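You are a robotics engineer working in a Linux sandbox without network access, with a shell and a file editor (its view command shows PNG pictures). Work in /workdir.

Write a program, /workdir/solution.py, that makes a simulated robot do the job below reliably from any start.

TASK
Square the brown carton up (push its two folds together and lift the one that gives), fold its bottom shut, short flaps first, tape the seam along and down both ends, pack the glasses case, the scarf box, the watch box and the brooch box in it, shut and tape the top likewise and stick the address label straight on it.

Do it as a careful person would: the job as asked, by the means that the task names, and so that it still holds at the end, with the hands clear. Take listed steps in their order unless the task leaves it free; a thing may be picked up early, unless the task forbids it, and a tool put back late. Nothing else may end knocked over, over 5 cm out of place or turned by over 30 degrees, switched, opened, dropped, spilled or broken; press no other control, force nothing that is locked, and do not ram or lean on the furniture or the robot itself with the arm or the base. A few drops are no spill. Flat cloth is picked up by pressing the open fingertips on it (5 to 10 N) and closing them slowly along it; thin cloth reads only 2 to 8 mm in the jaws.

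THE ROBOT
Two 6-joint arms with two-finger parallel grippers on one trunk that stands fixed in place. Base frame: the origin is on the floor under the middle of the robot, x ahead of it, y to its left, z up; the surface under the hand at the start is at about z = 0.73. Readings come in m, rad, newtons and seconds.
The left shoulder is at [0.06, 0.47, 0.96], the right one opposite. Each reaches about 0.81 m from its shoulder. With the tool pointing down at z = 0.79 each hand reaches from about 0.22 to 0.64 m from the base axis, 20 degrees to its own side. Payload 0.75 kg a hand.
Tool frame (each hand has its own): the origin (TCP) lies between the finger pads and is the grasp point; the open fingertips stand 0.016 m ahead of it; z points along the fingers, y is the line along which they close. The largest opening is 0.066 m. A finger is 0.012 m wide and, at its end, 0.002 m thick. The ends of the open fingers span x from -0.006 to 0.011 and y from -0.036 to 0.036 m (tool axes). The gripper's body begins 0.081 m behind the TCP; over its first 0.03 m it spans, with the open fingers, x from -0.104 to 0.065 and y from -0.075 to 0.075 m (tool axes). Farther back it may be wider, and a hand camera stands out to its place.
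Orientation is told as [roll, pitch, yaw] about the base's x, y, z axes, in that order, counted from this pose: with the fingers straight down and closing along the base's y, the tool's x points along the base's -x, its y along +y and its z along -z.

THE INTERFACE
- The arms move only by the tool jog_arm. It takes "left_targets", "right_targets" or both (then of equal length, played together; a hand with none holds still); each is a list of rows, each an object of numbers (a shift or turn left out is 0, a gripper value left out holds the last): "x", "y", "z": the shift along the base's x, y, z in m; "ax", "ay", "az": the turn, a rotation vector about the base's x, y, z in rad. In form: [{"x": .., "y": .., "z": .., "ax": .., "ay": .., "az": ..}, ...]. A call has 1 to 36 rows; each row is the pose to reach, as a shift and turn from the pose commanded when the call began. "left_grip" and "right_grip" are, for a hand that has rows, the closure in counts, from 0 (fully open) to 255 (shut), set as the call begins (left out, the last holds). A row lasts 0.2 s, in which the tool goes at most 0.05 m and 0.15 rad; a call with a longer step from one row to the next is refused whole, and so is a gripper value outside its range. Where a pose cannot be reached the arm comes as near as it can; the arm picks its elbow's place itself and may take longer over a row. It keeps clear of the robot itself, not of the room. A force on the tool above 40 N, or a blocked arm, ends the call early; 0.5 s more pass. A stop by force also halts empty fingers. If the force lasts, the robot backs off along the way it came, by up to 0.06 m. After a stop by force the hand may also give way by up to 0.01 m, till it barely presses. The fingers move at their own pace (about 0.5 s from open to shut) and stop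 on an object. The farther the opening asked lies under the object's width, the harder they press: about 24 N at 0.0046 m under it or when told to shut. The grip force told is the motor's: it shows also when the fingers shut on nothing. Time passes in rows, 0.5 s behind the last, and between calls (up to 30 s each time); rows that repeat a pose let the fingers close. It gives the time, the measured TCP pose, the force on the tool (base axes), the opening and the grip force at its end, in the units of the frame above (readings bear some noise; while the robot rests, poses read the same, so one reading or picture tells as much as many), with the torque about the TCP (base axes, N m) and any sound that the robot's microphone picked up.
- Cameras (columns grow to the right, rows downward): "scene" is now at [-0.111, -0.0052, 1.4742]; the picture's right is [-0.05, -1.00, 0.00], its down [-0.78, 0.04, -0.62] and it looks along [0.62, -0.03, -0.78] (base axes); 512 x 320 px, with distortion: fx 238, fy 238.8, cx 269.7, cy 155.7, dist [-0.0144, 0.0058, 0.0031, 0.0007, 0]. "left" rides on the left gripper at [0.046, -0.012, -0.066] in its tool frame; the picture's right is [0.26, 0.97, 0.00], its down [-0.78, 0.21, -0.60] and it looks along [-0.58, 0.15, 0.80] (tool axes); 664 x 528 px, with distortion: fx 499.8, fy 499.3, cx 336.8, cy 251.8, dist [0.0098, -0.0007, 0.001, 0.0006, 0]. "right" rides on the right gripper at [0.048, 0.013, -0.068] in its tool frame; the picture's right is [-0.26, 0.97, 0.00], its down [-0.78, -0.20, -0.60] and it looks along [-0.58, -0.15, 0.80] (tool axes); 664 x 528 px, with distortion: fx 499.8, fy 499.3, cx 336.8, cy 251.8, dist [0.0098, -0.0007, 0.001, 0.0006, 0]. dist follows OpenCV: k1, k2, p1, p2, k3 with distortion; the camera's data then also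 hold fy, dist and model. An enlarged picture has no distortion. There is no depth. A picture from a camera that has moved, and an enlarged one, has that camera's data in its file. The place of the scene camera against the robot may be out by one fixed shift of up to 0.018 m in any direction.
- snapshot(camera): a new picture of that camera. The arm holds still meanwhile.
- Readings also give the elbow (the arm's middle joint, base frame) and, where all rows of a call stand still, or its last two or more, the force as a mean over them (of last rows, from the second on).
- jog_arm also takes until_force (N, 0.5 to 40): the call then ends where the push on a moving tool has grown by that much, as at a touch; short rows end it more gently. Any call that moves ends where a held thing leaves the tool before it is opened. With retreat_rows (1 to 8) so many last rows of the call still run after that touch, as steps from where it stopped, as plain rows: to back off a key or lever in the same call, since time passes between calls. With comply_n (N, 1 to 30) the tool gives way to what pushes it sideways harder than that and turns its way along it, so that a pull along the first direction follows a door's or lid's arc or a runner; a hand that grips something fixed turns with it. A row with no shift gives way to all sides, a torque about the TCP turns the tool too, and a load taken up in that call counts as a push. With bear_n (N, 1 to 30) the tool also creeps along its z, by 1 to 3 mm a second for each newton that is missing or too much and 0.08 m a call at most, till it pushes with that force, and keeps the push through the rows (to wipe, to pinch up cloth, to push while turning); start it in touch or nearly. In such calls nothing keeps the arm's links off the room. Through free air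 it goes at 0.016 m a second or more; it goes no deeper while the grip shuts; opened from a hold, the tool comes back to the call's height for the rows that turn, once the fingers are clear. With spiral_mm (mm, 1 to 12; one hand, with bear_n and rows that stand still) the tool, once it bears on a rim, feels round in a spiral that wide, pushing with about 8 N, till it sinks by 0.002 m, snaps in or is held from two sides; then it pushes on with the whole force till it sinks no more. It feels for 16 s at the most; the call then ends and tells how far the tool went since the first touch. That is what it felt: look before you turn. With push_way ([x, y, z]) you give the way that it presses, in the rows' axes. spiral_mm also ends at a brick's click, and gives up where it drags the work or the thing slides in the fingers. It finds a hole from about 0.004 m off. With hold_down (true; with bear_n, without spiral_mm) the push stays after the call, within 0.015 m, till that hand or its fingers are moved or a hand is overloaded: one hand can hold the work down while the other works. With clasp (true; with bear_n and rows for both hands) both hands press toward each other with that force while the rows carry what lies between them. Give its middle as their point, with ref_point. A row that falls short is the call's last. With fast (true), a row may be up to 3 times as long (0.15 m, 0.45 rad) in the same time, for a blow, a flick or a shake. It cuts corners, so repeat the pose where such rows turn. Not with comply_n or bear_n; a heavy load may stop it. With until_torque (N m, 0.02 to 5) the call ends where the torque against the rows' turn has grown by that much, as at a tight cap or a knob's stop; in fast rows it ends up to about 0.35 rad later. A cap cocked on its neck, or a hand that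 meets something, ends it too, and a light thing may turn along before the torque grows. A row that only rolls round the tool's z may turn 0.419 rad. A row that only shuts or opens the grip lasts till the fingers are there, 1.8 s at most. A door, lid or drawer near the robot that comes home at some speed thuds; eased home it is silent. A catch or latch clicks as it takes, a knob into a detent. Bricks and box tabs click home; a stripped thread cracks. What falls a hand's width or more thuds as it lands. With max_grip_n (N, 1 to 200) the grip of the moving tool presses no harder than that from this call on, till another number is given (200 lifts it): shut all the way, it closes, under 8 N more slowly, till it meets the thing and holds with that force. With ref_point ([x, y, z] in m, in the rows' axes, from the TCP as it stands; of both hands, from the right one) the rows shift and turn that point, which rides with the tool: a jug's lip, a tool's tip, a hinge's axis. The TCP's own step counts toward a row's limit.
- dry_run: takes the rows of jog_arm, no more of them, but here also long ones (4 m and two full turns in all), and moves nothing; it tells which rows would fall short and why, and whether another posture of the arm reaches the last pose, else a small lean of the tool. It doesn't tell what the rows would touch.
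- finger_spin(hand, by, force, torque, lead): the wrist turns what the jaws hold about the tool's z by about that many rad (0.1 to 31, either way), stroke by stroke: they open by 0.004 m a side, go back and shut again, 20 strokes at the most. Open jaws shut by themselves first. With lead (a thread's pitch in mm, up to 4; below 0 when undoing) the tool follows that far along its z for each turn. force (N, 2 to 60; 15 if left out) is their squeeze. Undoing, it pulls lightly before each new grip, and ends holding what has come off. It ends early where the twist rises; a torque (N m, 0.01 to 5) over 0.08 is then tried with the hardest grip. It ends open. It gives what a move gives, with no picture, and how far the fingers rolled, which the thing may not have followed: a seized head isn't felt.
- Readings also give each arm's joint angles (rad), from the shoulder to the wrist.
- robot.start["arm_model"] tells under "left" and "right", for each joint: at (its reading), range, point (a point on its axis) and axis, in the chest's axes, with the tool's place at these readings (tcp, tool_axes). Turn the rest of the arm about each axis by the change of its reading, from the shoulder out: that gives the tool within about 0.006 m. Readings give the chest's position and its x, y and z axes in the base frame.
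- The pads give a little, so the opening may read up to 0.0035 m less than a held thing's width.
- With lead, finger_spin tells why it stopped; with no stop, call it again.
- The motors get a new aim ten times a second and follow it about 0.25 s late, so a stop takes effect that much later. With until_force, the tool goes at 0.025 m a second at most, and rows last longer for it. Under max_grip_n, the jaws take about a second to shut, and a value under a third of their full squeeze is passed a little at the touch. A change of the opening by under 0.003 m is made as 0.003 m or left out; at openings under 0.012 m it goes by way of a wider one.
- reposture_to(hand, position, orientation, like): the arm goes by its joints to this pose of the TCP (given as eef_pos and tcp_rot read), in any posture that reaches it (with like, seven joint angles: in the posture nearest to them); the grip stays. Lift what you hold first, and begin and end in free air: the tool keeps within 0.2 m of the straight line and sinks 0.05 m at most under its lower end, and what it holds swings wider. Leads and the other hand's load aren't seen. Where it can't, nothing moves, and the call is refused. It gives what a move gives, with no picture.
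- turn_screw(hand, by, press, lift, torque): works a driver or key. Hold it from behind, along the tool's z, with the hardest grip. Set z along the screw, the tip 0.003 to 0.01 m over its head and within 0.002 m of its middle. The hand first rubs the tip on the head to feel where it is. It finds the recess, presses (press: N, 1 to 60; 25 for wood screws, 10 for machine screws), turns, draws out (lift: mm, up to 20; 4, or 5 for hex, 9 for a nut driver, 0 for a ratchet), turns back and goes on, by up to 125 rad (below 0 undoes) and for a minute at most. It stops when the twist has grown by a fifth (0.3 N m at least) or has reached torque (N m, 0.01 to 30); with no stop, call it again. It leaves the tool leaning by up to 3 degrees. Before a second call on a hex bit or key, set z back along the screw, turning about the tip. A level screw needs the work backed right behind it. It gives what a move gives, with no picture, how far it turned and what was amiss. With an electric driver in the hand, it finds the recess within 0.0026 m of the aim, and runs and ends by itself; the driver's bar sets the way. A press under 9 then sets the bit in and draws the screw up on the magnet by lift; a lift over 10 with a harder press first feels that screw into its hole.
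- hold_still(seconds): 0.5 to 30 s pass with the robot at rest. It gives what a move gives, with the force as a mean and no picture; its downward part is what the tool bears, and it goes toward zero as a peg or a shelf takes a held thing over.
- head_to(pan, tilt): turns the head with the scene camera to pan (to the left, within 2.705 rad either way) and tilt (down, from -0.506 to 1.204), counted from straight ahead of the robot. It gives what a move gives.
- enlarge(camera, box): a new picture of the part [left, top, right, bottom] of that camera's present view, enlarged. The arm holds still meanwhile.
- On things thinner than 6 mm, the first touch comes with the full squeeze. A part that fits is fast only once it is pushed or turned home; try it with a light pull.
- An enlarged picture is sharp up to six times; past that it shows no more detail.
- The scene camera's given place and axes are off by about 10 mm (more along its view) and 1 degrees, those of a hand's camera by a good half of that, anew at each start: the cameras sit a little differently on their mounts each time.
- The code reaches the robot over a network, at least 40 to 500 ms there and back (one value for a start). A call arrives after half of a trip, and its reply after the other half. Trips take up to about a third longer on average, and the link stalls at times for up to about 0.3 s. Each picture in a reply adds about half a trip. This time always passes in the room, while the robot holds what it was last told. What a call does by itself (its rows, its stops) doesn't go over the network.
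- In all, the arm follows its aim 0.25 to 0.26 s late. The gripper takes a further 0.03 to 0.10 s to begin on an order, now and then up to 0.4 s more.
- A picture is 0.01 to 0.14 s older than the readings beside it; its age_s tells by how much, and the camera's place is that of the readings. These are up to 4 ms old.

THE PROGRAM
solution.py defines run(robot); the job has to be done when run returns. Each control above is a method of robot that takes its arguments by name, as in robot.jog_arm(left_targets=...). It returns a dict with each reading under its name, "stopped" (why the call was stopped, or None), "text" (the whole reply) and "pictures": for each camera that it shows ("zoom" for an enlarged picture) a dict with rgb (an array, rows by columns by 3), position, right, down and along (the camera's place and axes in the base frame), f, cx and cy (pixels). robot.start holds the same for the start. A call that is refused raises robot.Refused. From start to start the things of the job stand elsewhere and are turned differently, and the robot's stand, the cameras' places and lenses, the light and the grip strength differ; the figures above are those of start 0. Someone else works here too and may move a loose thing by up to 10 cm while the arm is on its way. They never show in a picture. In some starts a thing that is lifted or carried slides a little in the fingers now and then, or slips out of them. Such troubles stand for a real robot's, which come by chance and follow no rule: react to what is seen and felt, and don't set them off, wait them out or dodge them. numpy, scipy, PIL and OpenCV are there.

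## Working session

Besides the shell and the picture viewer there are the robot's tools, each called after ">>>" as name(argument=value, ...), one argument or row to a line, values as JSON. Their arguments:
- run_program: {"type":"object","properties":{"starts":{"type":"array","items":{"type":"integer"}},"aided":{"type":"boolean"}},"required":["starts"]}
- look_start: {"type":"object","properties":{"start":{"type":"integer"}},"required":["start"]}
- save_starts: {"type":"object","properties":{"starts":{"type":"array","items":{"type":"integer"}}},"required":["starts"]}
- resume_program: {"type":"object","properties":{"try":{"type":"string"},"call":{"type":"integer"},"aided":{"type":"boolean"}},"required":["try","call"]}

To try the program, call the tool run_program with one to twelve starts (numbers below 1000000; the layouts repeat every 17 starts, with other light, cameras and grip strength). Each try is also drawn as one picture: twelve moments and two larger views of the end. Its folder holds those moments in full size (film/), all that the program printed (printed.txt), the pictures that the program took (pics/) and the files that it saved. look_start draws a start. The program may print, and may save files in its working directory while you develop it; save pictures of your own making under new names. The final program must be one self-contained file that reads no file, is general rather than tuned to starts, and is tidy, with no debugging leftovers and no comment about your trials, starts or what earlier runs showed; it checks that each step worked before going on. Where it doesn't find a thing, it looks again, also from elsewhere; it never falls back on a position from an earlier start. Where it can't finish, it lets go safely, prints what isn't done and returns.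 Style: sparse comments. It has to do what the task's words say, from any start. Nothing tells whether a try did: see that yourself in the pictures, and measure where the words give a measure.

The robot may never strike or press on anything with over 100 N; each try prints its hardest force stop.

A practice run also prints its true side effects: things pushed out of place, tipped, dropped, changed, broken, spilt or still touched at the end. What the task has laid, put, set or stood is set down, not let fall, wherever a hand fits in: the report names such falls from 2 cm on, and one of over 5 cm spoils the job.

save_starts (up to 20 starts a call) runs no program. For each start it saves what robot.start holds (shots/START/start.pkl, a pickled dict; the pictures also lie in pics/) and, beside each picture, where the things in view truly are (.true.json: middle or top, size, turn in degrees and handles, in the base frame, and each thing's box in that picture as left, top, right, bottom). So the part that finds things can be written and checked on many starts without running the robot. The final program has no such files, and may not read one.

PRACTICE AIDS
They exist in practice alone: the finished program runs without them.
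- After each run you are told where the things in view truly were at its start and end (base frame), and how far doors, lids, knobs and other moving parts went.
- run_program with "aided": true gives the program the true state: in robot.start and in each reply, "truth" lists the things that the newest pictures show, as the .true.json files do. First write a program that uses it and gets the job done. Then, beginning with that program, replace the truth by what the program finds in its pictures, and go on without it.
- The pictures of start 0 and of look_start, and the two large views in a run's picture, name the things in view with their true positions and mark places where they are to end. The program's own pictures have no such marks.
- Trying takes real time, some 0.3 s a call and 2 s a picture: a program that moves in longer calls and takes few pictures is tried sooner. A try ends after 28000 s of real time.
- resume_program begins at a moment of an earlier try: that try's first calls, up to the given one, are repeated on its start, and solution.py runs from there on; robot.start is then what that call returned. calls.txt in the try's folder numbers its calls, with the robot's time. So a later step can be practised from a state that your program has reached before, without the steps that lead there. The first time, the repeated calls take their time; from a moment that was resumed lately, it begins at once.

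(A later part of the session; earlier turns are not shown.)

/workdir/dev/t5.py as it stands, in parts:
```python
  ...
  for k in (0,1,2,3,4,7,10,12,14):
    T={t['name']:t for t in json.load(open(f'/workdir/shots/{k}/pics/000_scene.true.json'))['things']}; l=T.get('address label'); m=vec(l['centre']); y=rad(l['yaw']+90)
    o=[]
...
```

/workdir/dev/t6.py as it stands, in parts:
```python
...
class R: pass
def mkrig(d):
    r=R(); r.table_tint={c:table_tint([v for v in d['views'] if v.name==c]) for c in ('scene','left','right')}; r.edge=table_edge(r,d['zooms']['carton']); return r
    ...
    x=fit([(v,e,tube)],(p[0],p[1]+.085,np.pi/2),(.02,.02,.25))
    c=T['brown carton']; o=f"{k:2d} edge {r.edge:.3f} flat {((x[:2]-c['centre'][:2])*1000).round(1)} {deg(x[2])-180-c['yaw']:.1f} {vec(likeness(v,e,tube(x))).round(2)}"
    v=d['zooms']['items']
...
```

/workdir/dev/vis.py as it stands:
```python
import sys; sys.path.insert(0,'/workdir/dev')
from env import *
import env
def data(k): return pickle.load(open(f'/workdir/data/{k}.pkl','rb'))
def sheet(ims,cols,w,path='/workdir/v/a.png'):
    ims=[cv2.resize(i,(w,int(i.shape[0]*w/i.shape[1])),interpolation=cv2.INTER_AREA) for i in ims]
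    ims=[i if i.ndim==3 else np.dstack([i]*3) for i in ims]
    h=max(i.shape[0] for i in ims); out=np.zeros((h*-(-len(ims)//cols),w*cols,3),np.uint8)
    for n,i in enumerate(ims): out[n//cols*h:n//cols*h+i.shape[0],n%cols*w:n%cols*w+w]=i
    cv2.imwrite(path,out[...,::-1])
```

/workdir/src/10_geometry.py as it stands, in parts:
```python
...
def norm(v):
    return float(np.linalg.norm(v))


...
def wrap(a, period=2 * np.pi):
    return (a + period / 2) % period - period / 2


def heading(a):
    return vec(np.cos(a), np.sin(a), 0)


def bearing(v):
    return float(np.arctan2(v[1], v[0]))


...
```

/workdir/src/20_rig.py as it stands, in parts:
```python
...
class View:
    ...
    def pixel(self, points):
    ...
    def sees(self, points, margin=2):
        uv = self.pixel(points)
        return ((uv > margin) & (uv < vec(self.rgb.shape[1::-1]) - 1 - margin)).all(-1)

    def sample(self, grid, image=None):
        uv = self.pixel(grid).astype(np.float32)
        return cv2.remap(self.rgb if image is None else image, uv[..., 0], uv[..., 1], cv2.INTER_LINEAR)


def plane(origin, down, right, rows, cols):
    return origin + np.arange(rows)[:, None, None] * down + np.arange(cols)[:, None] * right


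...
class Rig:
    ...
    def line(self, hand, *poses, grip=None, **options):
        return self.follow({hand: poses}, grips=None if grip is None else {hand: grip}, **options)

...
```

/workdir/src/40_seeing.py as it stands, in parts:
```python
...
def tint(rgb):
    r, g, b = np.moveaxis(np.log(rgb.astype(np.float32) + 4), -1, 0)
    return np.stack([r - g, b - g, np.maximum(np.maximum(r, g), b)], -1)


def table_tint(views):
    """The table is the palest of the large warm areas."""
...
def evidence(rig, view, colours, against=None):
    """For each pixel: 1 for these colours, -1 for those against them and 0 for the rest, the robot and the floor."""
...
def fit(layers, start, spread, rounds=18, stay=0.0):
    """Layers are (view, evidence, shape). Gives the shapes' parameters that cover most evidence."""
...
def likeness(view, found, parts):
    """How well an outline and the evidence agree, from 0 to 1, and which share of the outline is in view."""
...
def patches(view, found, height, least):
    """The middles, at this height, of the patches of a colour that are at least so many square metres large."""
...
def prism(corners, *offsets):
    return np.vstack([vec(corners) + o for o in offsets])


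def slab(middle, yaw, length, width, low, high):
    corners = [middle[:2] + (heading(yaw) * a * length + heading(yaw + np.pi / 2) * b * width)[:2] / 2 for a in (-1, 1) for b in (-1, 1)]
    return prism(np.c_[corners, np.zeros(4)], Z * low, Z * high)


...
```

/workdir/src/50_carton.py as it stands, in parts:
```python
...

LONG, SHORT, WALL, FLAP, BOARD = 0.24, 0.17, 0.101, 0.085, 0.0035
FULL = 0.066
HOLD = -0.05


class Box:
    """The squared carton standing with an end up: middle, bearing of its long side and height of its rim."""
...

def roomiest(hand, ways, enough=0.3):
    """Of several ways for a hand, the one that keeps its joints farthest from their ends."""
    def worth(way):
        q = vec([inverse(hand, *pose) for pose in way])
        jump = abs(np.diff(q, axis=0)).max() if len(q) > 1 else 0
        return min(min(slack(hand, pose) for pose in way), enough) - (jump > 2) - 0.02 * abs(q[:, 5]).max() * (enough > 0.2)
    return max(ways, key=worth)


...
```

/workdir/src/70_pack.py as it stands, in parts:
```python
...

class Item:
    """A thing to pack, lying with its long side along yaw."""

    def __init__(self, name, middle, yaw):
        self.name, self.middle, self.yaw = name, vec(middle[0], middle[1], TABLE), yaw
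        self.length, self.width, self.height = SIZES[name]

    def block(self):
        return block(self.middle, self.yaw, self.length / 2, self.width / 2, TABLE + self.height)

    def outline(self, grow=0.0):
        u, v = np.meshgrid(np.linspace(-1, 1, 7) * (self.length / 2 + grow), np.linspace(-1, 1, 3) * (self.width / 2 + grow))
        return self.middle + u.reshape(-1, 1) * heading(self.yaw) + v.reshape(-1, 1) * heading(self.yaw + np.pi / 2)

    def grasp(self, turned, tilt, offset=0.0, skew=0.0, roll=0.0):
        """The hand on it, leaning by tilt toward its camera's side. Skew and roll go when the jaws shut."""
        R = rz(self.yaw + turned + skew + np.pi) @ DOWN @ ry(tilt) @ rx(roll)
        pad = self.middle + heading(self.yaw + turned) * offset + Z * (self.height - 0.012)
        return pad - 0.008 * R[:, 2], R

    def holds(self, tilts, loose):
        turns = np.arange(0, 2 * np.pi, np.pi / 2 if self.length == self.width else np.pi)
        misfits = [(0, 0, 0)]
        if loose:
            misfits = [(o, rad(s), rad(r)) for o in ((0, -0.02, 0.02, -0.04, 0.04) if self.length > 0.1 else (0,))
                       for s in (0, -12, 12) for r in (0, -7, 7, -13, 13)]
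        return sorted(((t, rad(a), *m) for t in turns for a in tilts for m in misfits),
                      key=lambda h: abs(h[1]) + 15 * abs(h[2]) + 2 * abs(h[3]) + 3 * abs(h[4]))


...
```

```bash
cd /workdir
cd dev && cat > t10.py <<'E'
from t9 import *
ring=np.c_[np.cos(np.arange(24)*np.pi/12),np.sin(np.arange(24)*np.pi/12),np.zeros(24)]
def parts(x):
    o=vec(x[0],x[1],.759+x[3]); R=rz(x[2]); ru,rv,rr,rw,hl,hh,hw,hub,hz=x[4:]
    roll=prism(vec(ru,rv,0)+ring*rr,Z*rw,-Z*rw); hb=vec(ru,rv,hz)+ring*hub
    e=.004; H=vec([(-.233+a*(hl-e*(i!=0)),.034+b*(hh-e*(i!=1)),c*(hw-e*(i!=2))) for a in(-1,1) for b in(-1,1) for c in(-1,1) for i in range(3)])
    return [o+p@R.T for p in (roll,H,hb)]
A=lambda x:parts(x)[:2]; B=lambda x:parts(x)[1:]
out=[]
for k in map(int,sys.argv[1:]):
    d=data(k); r=mkrig(d); T=d['truth']
    if 'red tape gun' not in T: continue
    g=T['red tape gun']; a=rad(g['yaw']); o=vec(g['handles'][0])+rz(a)@vec(.233,-.034,0)
    x0=vec(o[0],o[1],a,0,-.105,.057,.055,.024,.062,.012,.016,.037,.025); L=[]
    for v in d['views']+[d['zooms']['gun']]:
        if v.sees(np.vstack(A(x0))).mean()>.3:
            v.weight=(norm(v.place-o)/v.focal[0])*1e3
            L+=[(v,evidence(r,v,['red','tape']),A),(v,evidence(r,v,['red']),B)]
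    x=fit(L,x0,(.005,.005,.02,.003)+(.003,)*9,45)
    print(k,''.join(v.name[0] for v,_,_ in L[::2]),((x-x0)[:4]*1000).round(1),(x[4:]*1000).round(1),likeness(*L[-2][:2],A(x))[0].round(2),likeness(*L[-1][:2],B(x))[0].round(2))
    if k==1:
        ims=[]
        for v,e,_ in L[::2]:
            im=v.rgb.copy()
            for p in parts(x): cv2.polylines(im,[cv2.convexHull(np.round(v.pixel(p)*16).astype(np.int32))],True,(0,255,255),1,cv2.LINE_AA,4)
            ims.append(im)
        sheet(ims,2,660)
E
(python3 t10.py 1 3 5 7 & python3 t10.py 0 8 10 13; wait)
```

```text
1 sllrs [-1.   9.9 -2.4 -0.1] [-109.    54.9   51.1   24.8   62.9   12.8   18.4   36.6   23.4] 0.97 0.98
3 sllrs [-3.4  5.3  4.2  1. ] [-108.9   58.3   51.    24.    63.1   10.    16.4   35.6   23.4] 0.97 0.97
5 sllrs [6.7 5.4 1.2 7.1] [-107.8   59.7   49.1   25.7   63.7   10.1   16.    37.3   25.2] 0.96 0.95
7 sllrs [ 7.9  8.  17.1  1.8] [-108.5   57.    52.4   22.1   62.9   11.    15.4   36.7   22. ] 0.96 0.97
0 sllllrrs [ 6.  -1.4  3.6  3. ] [-109.2   58.2   50.5   24.3   63.6   10.5   16.    35.9   24.3] 0.96 0.97
8 sllrs [ 7.6  1.6 15.5 -6. ] [-105.8   58.6   51.1   24.3   64.2   15.3   10.5   35.9   22.7] 0.95 0.94
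10 sllrrs [ 0.4  0.4  8.2 -1.9] [-107.7   57.6   51.7   25.1   63.1   13.4   13.    36.9   23.4] 0.96 0.95
13 sllrs [ 9.2  0.2  5.9 -2. ] [-107.5   59.1   50.6   25.6   63.4   14.2   11.7   35.5   23.8] 0.96 0.95
```

View /workdir/v/a.png

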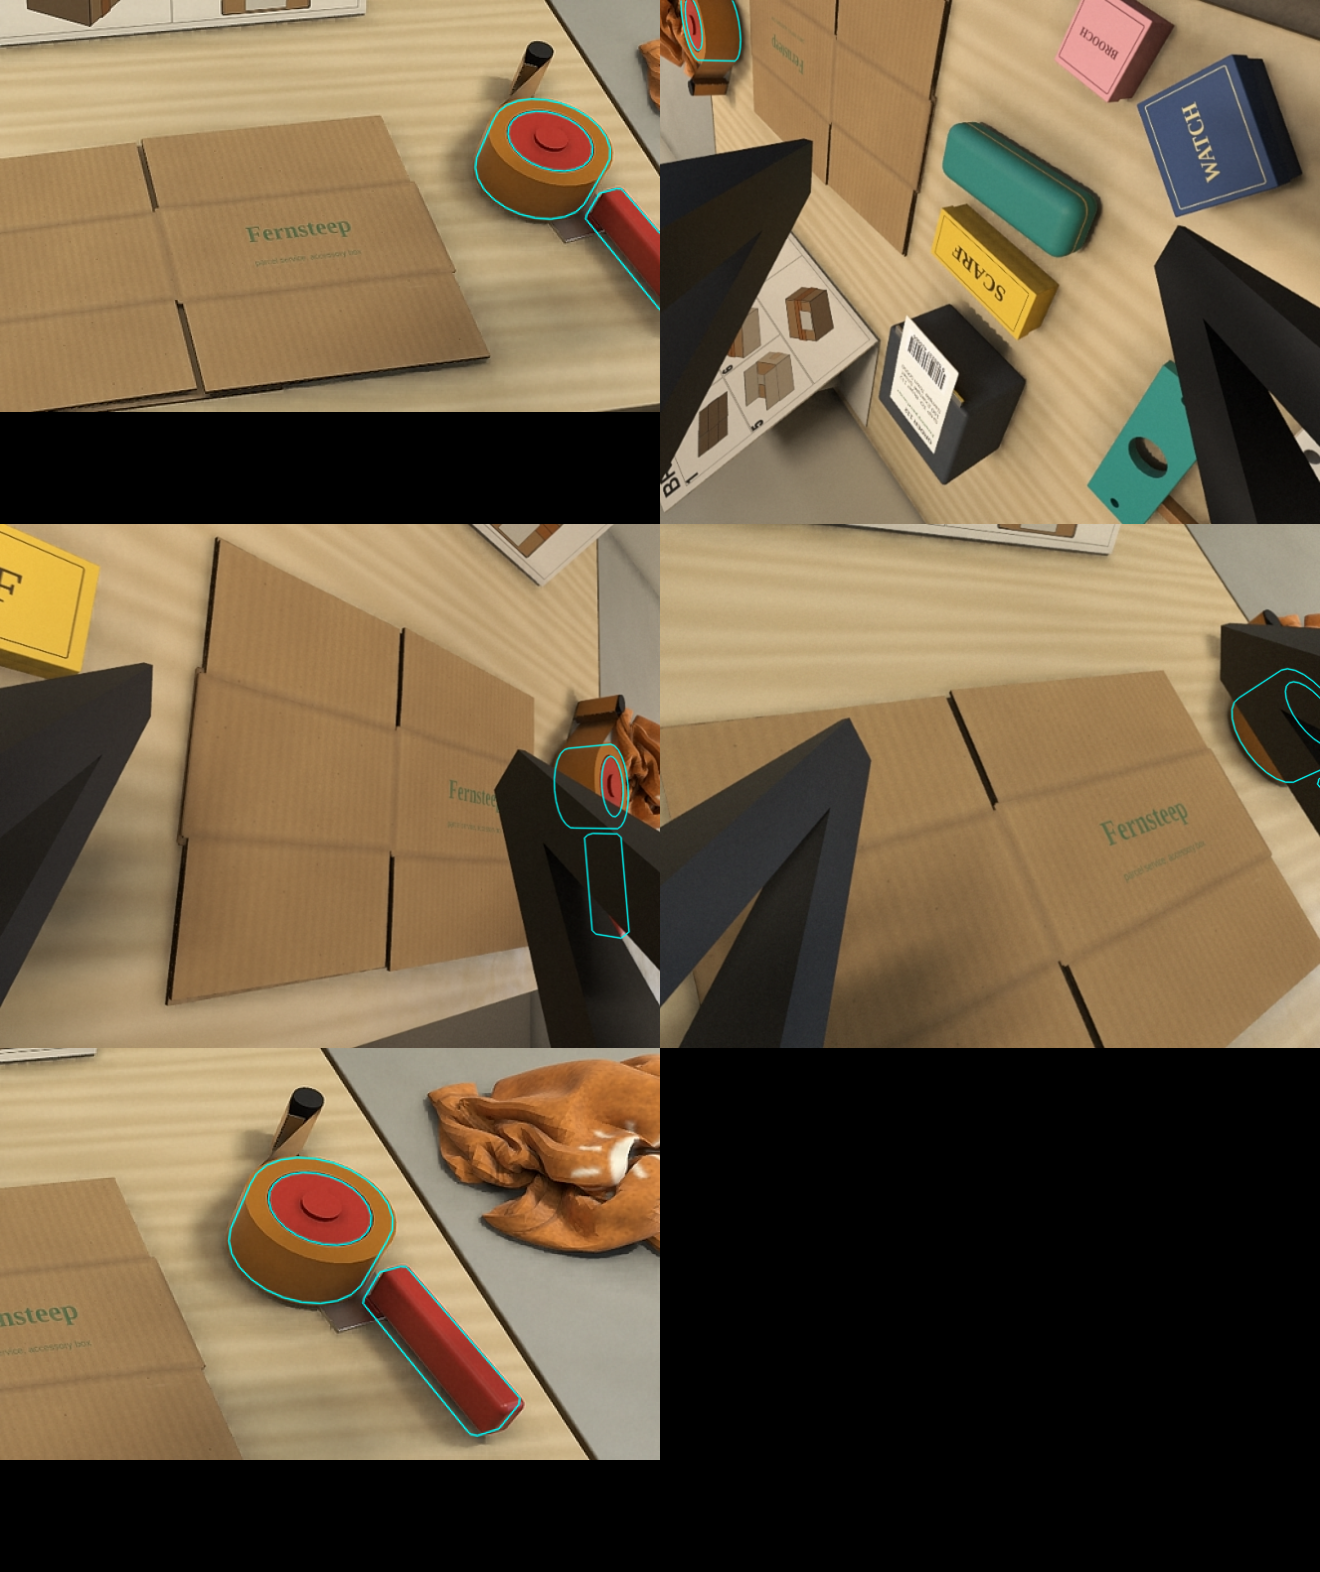

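```bash
cd /workdir && cat > src/45_things.py <<'E'


# The things of the job

LONG, SHORT, WALL, FLAP, BOARD = 0.24, 0.17, 0.101, 0.085, 0.0035
SIZES = {"glasses case": (0.145, 0.05, 0.036), "scarf box": (0.125, 0.052, 0.03),
         "watch box": (0.066, 0.054, 0.04), "brooch box": (0.05, 0.05, 0.028), "address label": (0.114, 0.076, 0.075)}
ITEMS = list(SIZES)[:4]
CORNERS = vec([(a, b, c) for a in (-1, 1) for b in (-1, 1) for c in (-1, 1)])
RING = vec([heading(a) for a in np.arange(24) * np.pi / 12])


def rounded(half, radius):
    return np.vstack([CORNERS * (half - radius * cut) for cut in (*(1 - np.eye(3)), *(0.3 + 0.7 * np.eye(3)))])


class Sleeve:
    """The carton lying on its front wall: that wall's middle, the bearing of its left fold and how far it is opened."""

    def __init__(self, middle, yaw, angle):
        self.middle, self.yaw, self.angle = vec(middle[0], middle[1], TABLE), yaw, angle
        self.left, self.axis = heading(yaw), heading(yaw - np.pi / 2)
        self.rise = SHORT * (Z * np.sin(angle) - self.left * np.cos(angle))
        self.centre = self.middle + self.rise / 2 + Z * BOARD

    def parts(self):
        low = [self.middle + self.left * s * (LONG / 2 + BOARD * np.sin(self.angle)) for s in (-1, 1)]
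        return [prism(low + [p + self.rise + Z * 2 * BOARD for p in low], *[self.axis * s * (WALL / 2 + FLAP) for s in (-1, 1)])]

    def block(self):
        return block(self.centre, self.yaw, (LONG + abs(self.rise @ self.left)) / 2 + BOARD, WALL / 2 + FLAP, TABLE + self.rise[2] + 2 * BOARD)


class Box:
    """The carton standing with an end up: middle, bearing of its long side and height of its rim.

    Its flaps, ahead, left, behind and right, are bent inward by so many degrees."""

    def __init__(self, middle, yaw, rim, flaps=(0, 0, 0, 0)):
        self.middle, self.yaw, self.rim, self.flaps = vec(middle[0], middle[1], 0), yaw, rim, vec(flaps)
        self.along, self.across = heading(yaw), heading(yaw + np.pi / 2)

    def at(self, along, across, up=0.0):
        return self.middle + self.along * along + self.across * across + Z * (self.rim + up)

    def near_yaw(self, yaw):
        halves = int(round((yaw - self.yaw) / np.pi))
        return Box(self.middle, self.yaw + halves * np.pi, self.rim, np.roll(self.flaps, 2 * halves))

    def bent(self, short, long):
        return Box(self.middle, self.yaw, self.rim, (short, long, short, long))

    def parts(self):
        parts = [slab(self.middle, self.yaw, LONG + 2 * BOARD, SHORT + 2 * BOARD, TABLE, self.rim)]
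        for k, a in enumerate(rad(self.flaps)):
            out, side = heading(self.yaw + k * np.pi / 2), heading(self.yaw + (k + 1) * np.pi / 2)
            depth, width = ((LONG, SHORT), (SHORT, LONG))[k % 2]
            hinge = self.at(0, 0, 0.004 * (k % 2 - 1)) + out * depth / 2
            edge = prism([hinge + side * s * (width / 2 - 0.002) for s in (-1, 1)], 0, BOARD * (out * np.cos(a) + Z * np.sin(a)))
            parts.append(prism(edge, 0, FLAP * (Z * np.cos(a) - out * np.sin(a))))
        return parts

    def blocks(self):
        a = rad(self.flaps)
        tops, out = FLAP * np.cos(np.clip(a, -1, np.pi / 2)) + 0.005, FLAP * np.sin(np.clip(-a, 0, 1)) + 0.005
        return {"carton": block(self.middle, self.yaw, LONG / 2 + out[::2].max(), SHORT / 2 + 0.005, self.rim + tops.max()),
                "flaps": block(self.middle, self.yaw, LONG / 2 + 0.005, SHORT / 2 + out[1::2].max(), self.rim + tops[1::2].max())}


class Item:
    """A thing that lies on the table with its long side along yaw; for the label, on its feeder."""

    def __init__(self, name, middle, yaw):
        self.name, self.middle, self.yaw = name, vec(middle[0], middle[1], TABLE), yaw
        self.length, self.width, self.height = SIZES[name]

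    def parts(self, grow=0.0):
        half = vec(self.length, self.width, self.height * (self.name in ITEMS)) / 2 + grow
        points = rounded(half, 0.012) if self.name == "glasses case" else CORNERS * half
        return [self.middle + Z * (self.height - half[2] + grow) + points @ rz(self.yaw).T]

    def block(self):
        if self.name in ITEMS:
            return block(self.middle, self.yaw, self.length / 2, self.width / 2, TABLE + self.height)
        return block(self.middle + heading(self.yaw) * 0.026, self.yaw, 0.06, 0.06, TABLE + self.height)


# The tape gun's axes: u from handle to roller, v toward the roll, w along the roller; its origin is in the roller.

ROLLER = 0.0125
GUN_ROLL = prism(vec(-0.108, 0.058, 0) + 0.051 * RING, Z * 0.0245, -Z * 0.0245)
GUN_HUB = vec(-0.108, 0.058, 0.024) + 0.0365 * RING
GUN_HANDLE = vec(-0.233, 0.034, 0) + rounded(vec(0.064, 0.011, 0.016), 0.004)


class Gun:
    """The tape gun lying on its side."""

    def __init__(self, origin, yaw):
        self.origin, self.yaw = vec(origin[0], origin[1], TABLE + 0.029), yaw

    def parts(self, *which):
        return [self.origin + p @ rz(self.yaw).T for p in which or (GUN_ROLL, GUN_HANDLE)]

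    def blocks(self):
        return {name: block(self.origin + rz(self.yaw) @ vec(u, v, 0), self.yaw + a, du, dv, TABLE + top) for name, u, v, a, du, dv, top in
                (("roll", -0.108, 0.058, 0, 0.051, 0.036, 0.058), ("roll's sides", -0.108, 0.058, 0, 0.036, 0.051, 0.058),
                 ("nose", -0.03, 0.022, -0.5, 0.05, 0.022, 0.058), ("handle", -0.233, 0.034, 0, 0.064, 0.012, 0.046))}


def carton_evidence(rig, view):
    return evidence(rig, view, ["carton"], ["table", "white"])


def spot_sleeve(rig, view, angle):
    found = carton_evidence(rig, view)
    for p in patches(view, found, TABLE + SHORT / 2 * np.sin(angle), 0.015)[:1]:
        free = angle > rad(10)

        def build(x):
            return Sleeve(x, x[2], x[3] if free else angle)

        x = fit([(view, found, lambda x: build(x).parts())], (p[0], p[1] + SHORT / 2 * np.cos(angle), np.pi / 2, angle),
                (0.02, 0.02, 0.25, 0.25), 24)
        if min(likeness(view, found, build(x).parts()) - vec(0.93, 0.4)) > 0:
            return build(x)
    return None


def spot_box(rig, views, guess, free):
    """Fits the carton's place and the free flaps, first near the guess and then farther off."""
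    def build(x):
        flaps = guess.flaps.copy()
        flaps[free] = x[3:]
        return Box(x, x[2], guess.rim, flaps)

    def shape(x):
        return build(x).parts()

    layers = [(view, carton_evidence(rig, view), shape) for view in views]
    x = np.r_[guess.middle[:2], guess.yaw, guess.flaps[free]]
    for reach in (0.008, 0.03, 0.008):
        x = fit(layers, x, np.r_[reach, reach, reach * 6, np.full(len(free), 8)], 18 + 2 * len(free), stay=8)
        if min(likeness(*layers[0][:2], shape(x)) - vec(0.955, 0.3)) > 0:
            return build(x)
    return None


def item_evidence(rig, view, name):
    if name in ITEMS:
        return evidence(rig, view, [name])
    white = (evidence(rig, view, ["white"]) > 0) & (tint(view.rgb)[..., 2] > rig.table_tint[view.name][2] - 0.25)
    return cv2.morphologyEx(white.astype(np.float32), cv2.MORPH_CLOSE, np.ones((7, 7), np.uint8)) * 2 - 1


def fit_item(layers, guess, reach=0.005):
    def shape(x):
        return Item(guess.name, x, x[2]).parts(x[3])

    x = fit([(view, found, shape) for view, found in layers], (*guess.middle[:2], guess.yaw, 0), (reach, reach, 0.12, 0.001))
    return Item(guess.name, x, x[2]), likeness(*layers[0], shape(x)), abs(x[3])


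def spot_item(rig, view, name):
    found, (length, width, height) = item_evidence(rig, view, name), SIZES[name]
    best, score = None, 0.8
    for p in patches(view, found, TABLE + height * (0.7 if name in ITEMS else 1), length * width * 0.3)[:6]:
        guess = max((Item(name, p, a) for a in np.arange(-8, 8) * np.pi / 16), key=lambda i: (found * outline(view, i.parts())).sum())
        item, (alike, seen), misfit = fit_item([(view, found)], guess)
        middle = outline(view, [slab(item.middle, item.yaw, 0.02, 0.02, TABLE + height, TABLE + height)]) > 0
        solid = name != "glasses case" or (middle.any() and found[middle].mean() > 0.7)
        if solid and seen > 0.6 and misfit < 0.003 and alike - 20 * misfit > score:
            best, score = item, alike - 20 * misfit
    return best


def gun_layers(rig, view, place):
    return [(view, evidence(rig, view, ["red", "tape"]), lambda x: place(x, GUN_ROLL, GUN_HANDLE)),
            (view, evidence(rig, view, ["red"]), lambda x: place(x, GUN_HUB, GUN_HANDLE))]


def spot_gun(rig, view, guess=None):
    def build(x):
        return Gun(x[:2] + (rz(x[2]) @ vec(0.17, -0.045, 0))[:2], x[2])

    layers = gun_layers(rig, view, lambda x, *which: build(x).parts(*which))
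    if guess:
        starts = [(*(guess.origin - rz(guess.yaw) @ vec(0.17, -0.045, 0))[:2], guess.yaw)]
    else:
        reds = patches(view, layers[1][1], TABLE + 0.045, 0.001)[:4]
        starts = [(*(a + b)[:2] / 2, bearing(a - b) - 0.19) for a in reds for b in reds if 0.08 < norm(a - b) < 0.17]
    for start in starts:
        x = fit(layers, start, (0.006, 0.006, 0.06))
        if min(min(likeness(v, found, shape(x)) - vec(0.8, 0.3)) for v, found, shape in layers) > 0:
            return build(x)
    return None


def spot_clutter(rig, view, known):
    """Blocks round whatever else is on the table: low things, and the upright leaflets at the back."""
    rest = 1 - cv2.dilate(outline(view, known), np.ones((7, 7), np.uint8))
    bare = evidence(rig, view, ["table", "carton"]) > 0.2
    grid = plane(vec(rig.edge + 0.02, -0.56, TABLE + 0.008), X * 0.004, Y * 0.004, int((0.95 - rig.edge) / 0.004), 280)
    taken = (view.sample(grid, (rest * ~bare).astype(np.uint8)) > 0) & view.sees(grid)
    taken = cv2.morphologyEx(taken.astype(np.uint8), cv2.MORPH_OPEN, np.ones((3, 3), np.uint8))
    blocks = {}
    for k, contour in enumerate(cv2.findContours(taken, cv2.RETR_EXTERNAL, cv2.CHAIN_APPROX_SIMPLE)[0]):
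        (col, row), (width, depth), angle = cv2.minAreaRect(contour)
        tall = contour[:, 0, 1].max() == len(taken) - 1
        if width * depth > 60:
            blocks[f"clutter {k}"] = block(grid[0, 0] + 0.004 * vec(row, col, 0), -rad(angle), depth * 0.002, width * 0.002,
                                           TABLE + (0.26 if tall else 0.028))
    return blocks
E
python3 - <<'E'
import re
s=open('/workdir/src/50_carton.py').read()
a=s.index('LONG, SHORT'); b=s.index('def roomiest')
s=s[:a]+'FULL = 0.066\nHOLD = -0.05\n\n\n'+s[b:]
open('/workdir/src/50_carton.py','w').write(s)
s=open('/workdir/src/70_pack.py').read()
a=s.index('SIZES ='); b=s.index('SLOTS')
s=s[:a]+s[b:]
a=s.index('class Item'); b=s.index('    def outline(')
s=s[:a]+'class OldItem:\n'+s[b:]
open('/workdir/src/70_pack.py','w').write(s)
E
cd dev && cat > t10.py <<'E'
from t6 import *
ims=[]
for k in range(16):
    d=data(k); r=mkrig(d); T=d['truth']; Zm=d['zooms']
    sl=spot_sleeve(r,Zm['carton'],rad(2)); its={n:spot_item(r,Zm['label' if n[0]=='a' else 'items'],n) for n in SIZES}; gun=spot_gun(r,Zm['gun'])
    o=f'{k:2d}'
    A=[sl.middle]+[i.middle for i in its.values() if i]; B=[T['brown carton']['centre']]+[T[n]['centre'] for n,i in its.items() if i]
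    A,B=vec(A)*(1,1,0),vec(B)*(1,1,0); g=Rotation.align_vectors(B-B.mean(0),A-A.mean(0))[0].as_rotvec()[2]
    def err(p,a,t,ta,per): return f" {((rz(g)@(p-A.mean(0))+B.mean(0)-t)[:2]*1000).round().astype(int)}{deg(wrap(a+g-rad(ta),per)):3.0f}"
    o+=err(sl.middle,sl.yaw,T['brown carton']['centre'],T['brown carton']['yaw'],np.pi)
    for n,i in its.items(): o+=err(i.middle,i.yaw,T[n]['centre'],T[n]['yaw'],np.pi/2) if i else ' NONE'
    if gun and 'red tape gun' in T: t=T['red tape gun']; o+=' gun'+err(gun.origin+rz(gun.yaw)@vec(-.233,.034,0),gun.yaw,t['handles'][0],t['yaw'],7)
    print(o,'' if gun else 'NO GUN')
    lab=its['address label']; lab.yaw=wrap(lab.yaw,np.pi); fb=lab.block()
    known=sl.parts()+gun.parts()+[p for i in its.values() if i for p in i.parts()]+[slab(fb,fb[2],.125,.125,TABLE,fb[5])]
    v=Zm['all']; cl=spot_clutter(r,v,known)
    grid=plane(vec(.95,.6,.735),-X*.003,-Y*.003,280,450); im=v.sample(grid)
    for b in list(cl.values())+[sl.block(),*gun.blocks().values()]+[i.block() for i in its.values() if i]:
        P=slab(b,b[2],2*b[3],2*b[4],0,0); uv=np.c_[(.6-P[:,1])/.003,(.95-P[:,0])/.003]
        cv2.polylines(im,[cv2.convexHull(np.round(uv).astype(np.int32))],True,(255,0,0) if b[5]>.9 else (0,0,255),1)
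    cv2.line(im,(0,int((.95-r.edge)/.003)),(450,int((.95-r.edge)/.003)),(0,255,0)); cv2.putText(im,str(k),(5,20),0,.7,(255,0,0),2)
    ims.append(im)
sheet(ims,4,450)
E
python3 t10.py
```

```text
 0 [-1 -1] -0 [0 0]  0 [1 0]  0 [-1  0] -0 [1 1] -1 [0 0]  0 gun [5 1]  1 
 1 [0 2] -0 [-1 -1]  0 [-1  0]  0 [ 1 -1]  0 [2 0]  0 [-2  0] -0 gun [5 6]  0 
 2 [1 2] -0 [0 0] -0 [1 1] -2 [ 0 -1]  0 [1 0] -0 [-2 -1]  0 gun [7 6]  1 
 3 [0 1] -0 [-1  0]  0 [0 0] -0 [1 0] -2 [1 0] -1 [-1  0]  0 gun [5 4]  0 
 4 [0 1] -0 [0 0]  0 [-1  0]  0 [3 0]  1 [0 0]  0 [-2  0]  0 gun [7 4] -0 
 5 [-1 -2] -0 NONE [1 1] -0 [-1 -1] -1 [0 1]  0 [2 1] -0 gun [ 5 -3] -0 
 6 [0 2] -0 [0 0]  0 [-1  0] -0 [1 0]  0 [ 1 -1] -0 [-2 -1] -0 gun [5 4]  1 
 7 [0 0]  0 [0 0] -0 [1 0]  0 NONE [0 0]  1 [-1  0]  0 gun [6 2]  1 
 8 [0 2] -0 [-1  0] -0 [ 0 -1]  1 [2 0]  1 [ 1 -1] -1 [-2  0]  0 gun [6 5]  0 
 9 [0 2] -0 [-1  0] -0 [0 0] -0 [-1 -1] -0 [2 0] -0 [-1  0]  0 gun [2 9] -1 
10 [0 0] -0 [-1  0] -0 [0 1] -0 [0 0]  0 [1 0]  0 [0 0]  0 gun [5 2]  0 
11 [0 2] -1 [ 0 -1] -0 [0 0]  0 [-1 -1] -0 [1 0]  2 [-1 -1] -0 gun [5 5] -0 
12 [ 0 -1] -0 [-1  0] -0 [1 0] -0 [-1  0]  0 [0 0]  0 [1 0] -0 gun [4 0] -0 
13 [0 0]  0 [0 0]  0 [0 0] -0 [1 0]  1 [0 0] -0 [-1 -1] -0 gun [5 2]  0 
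14 [0 0] -0 [-1 -1]  0 [1 1]  0 [-3 -1] -0 [1 1]  0 [1 0] -0 gun [6 0] -0 
15 [0 2] -0 [-1  0]  0 [-1  0] -0 [ 1 -1] -0 [ 1 -1] -1 [-1 -1]  0 gun [5 2]  1 
```

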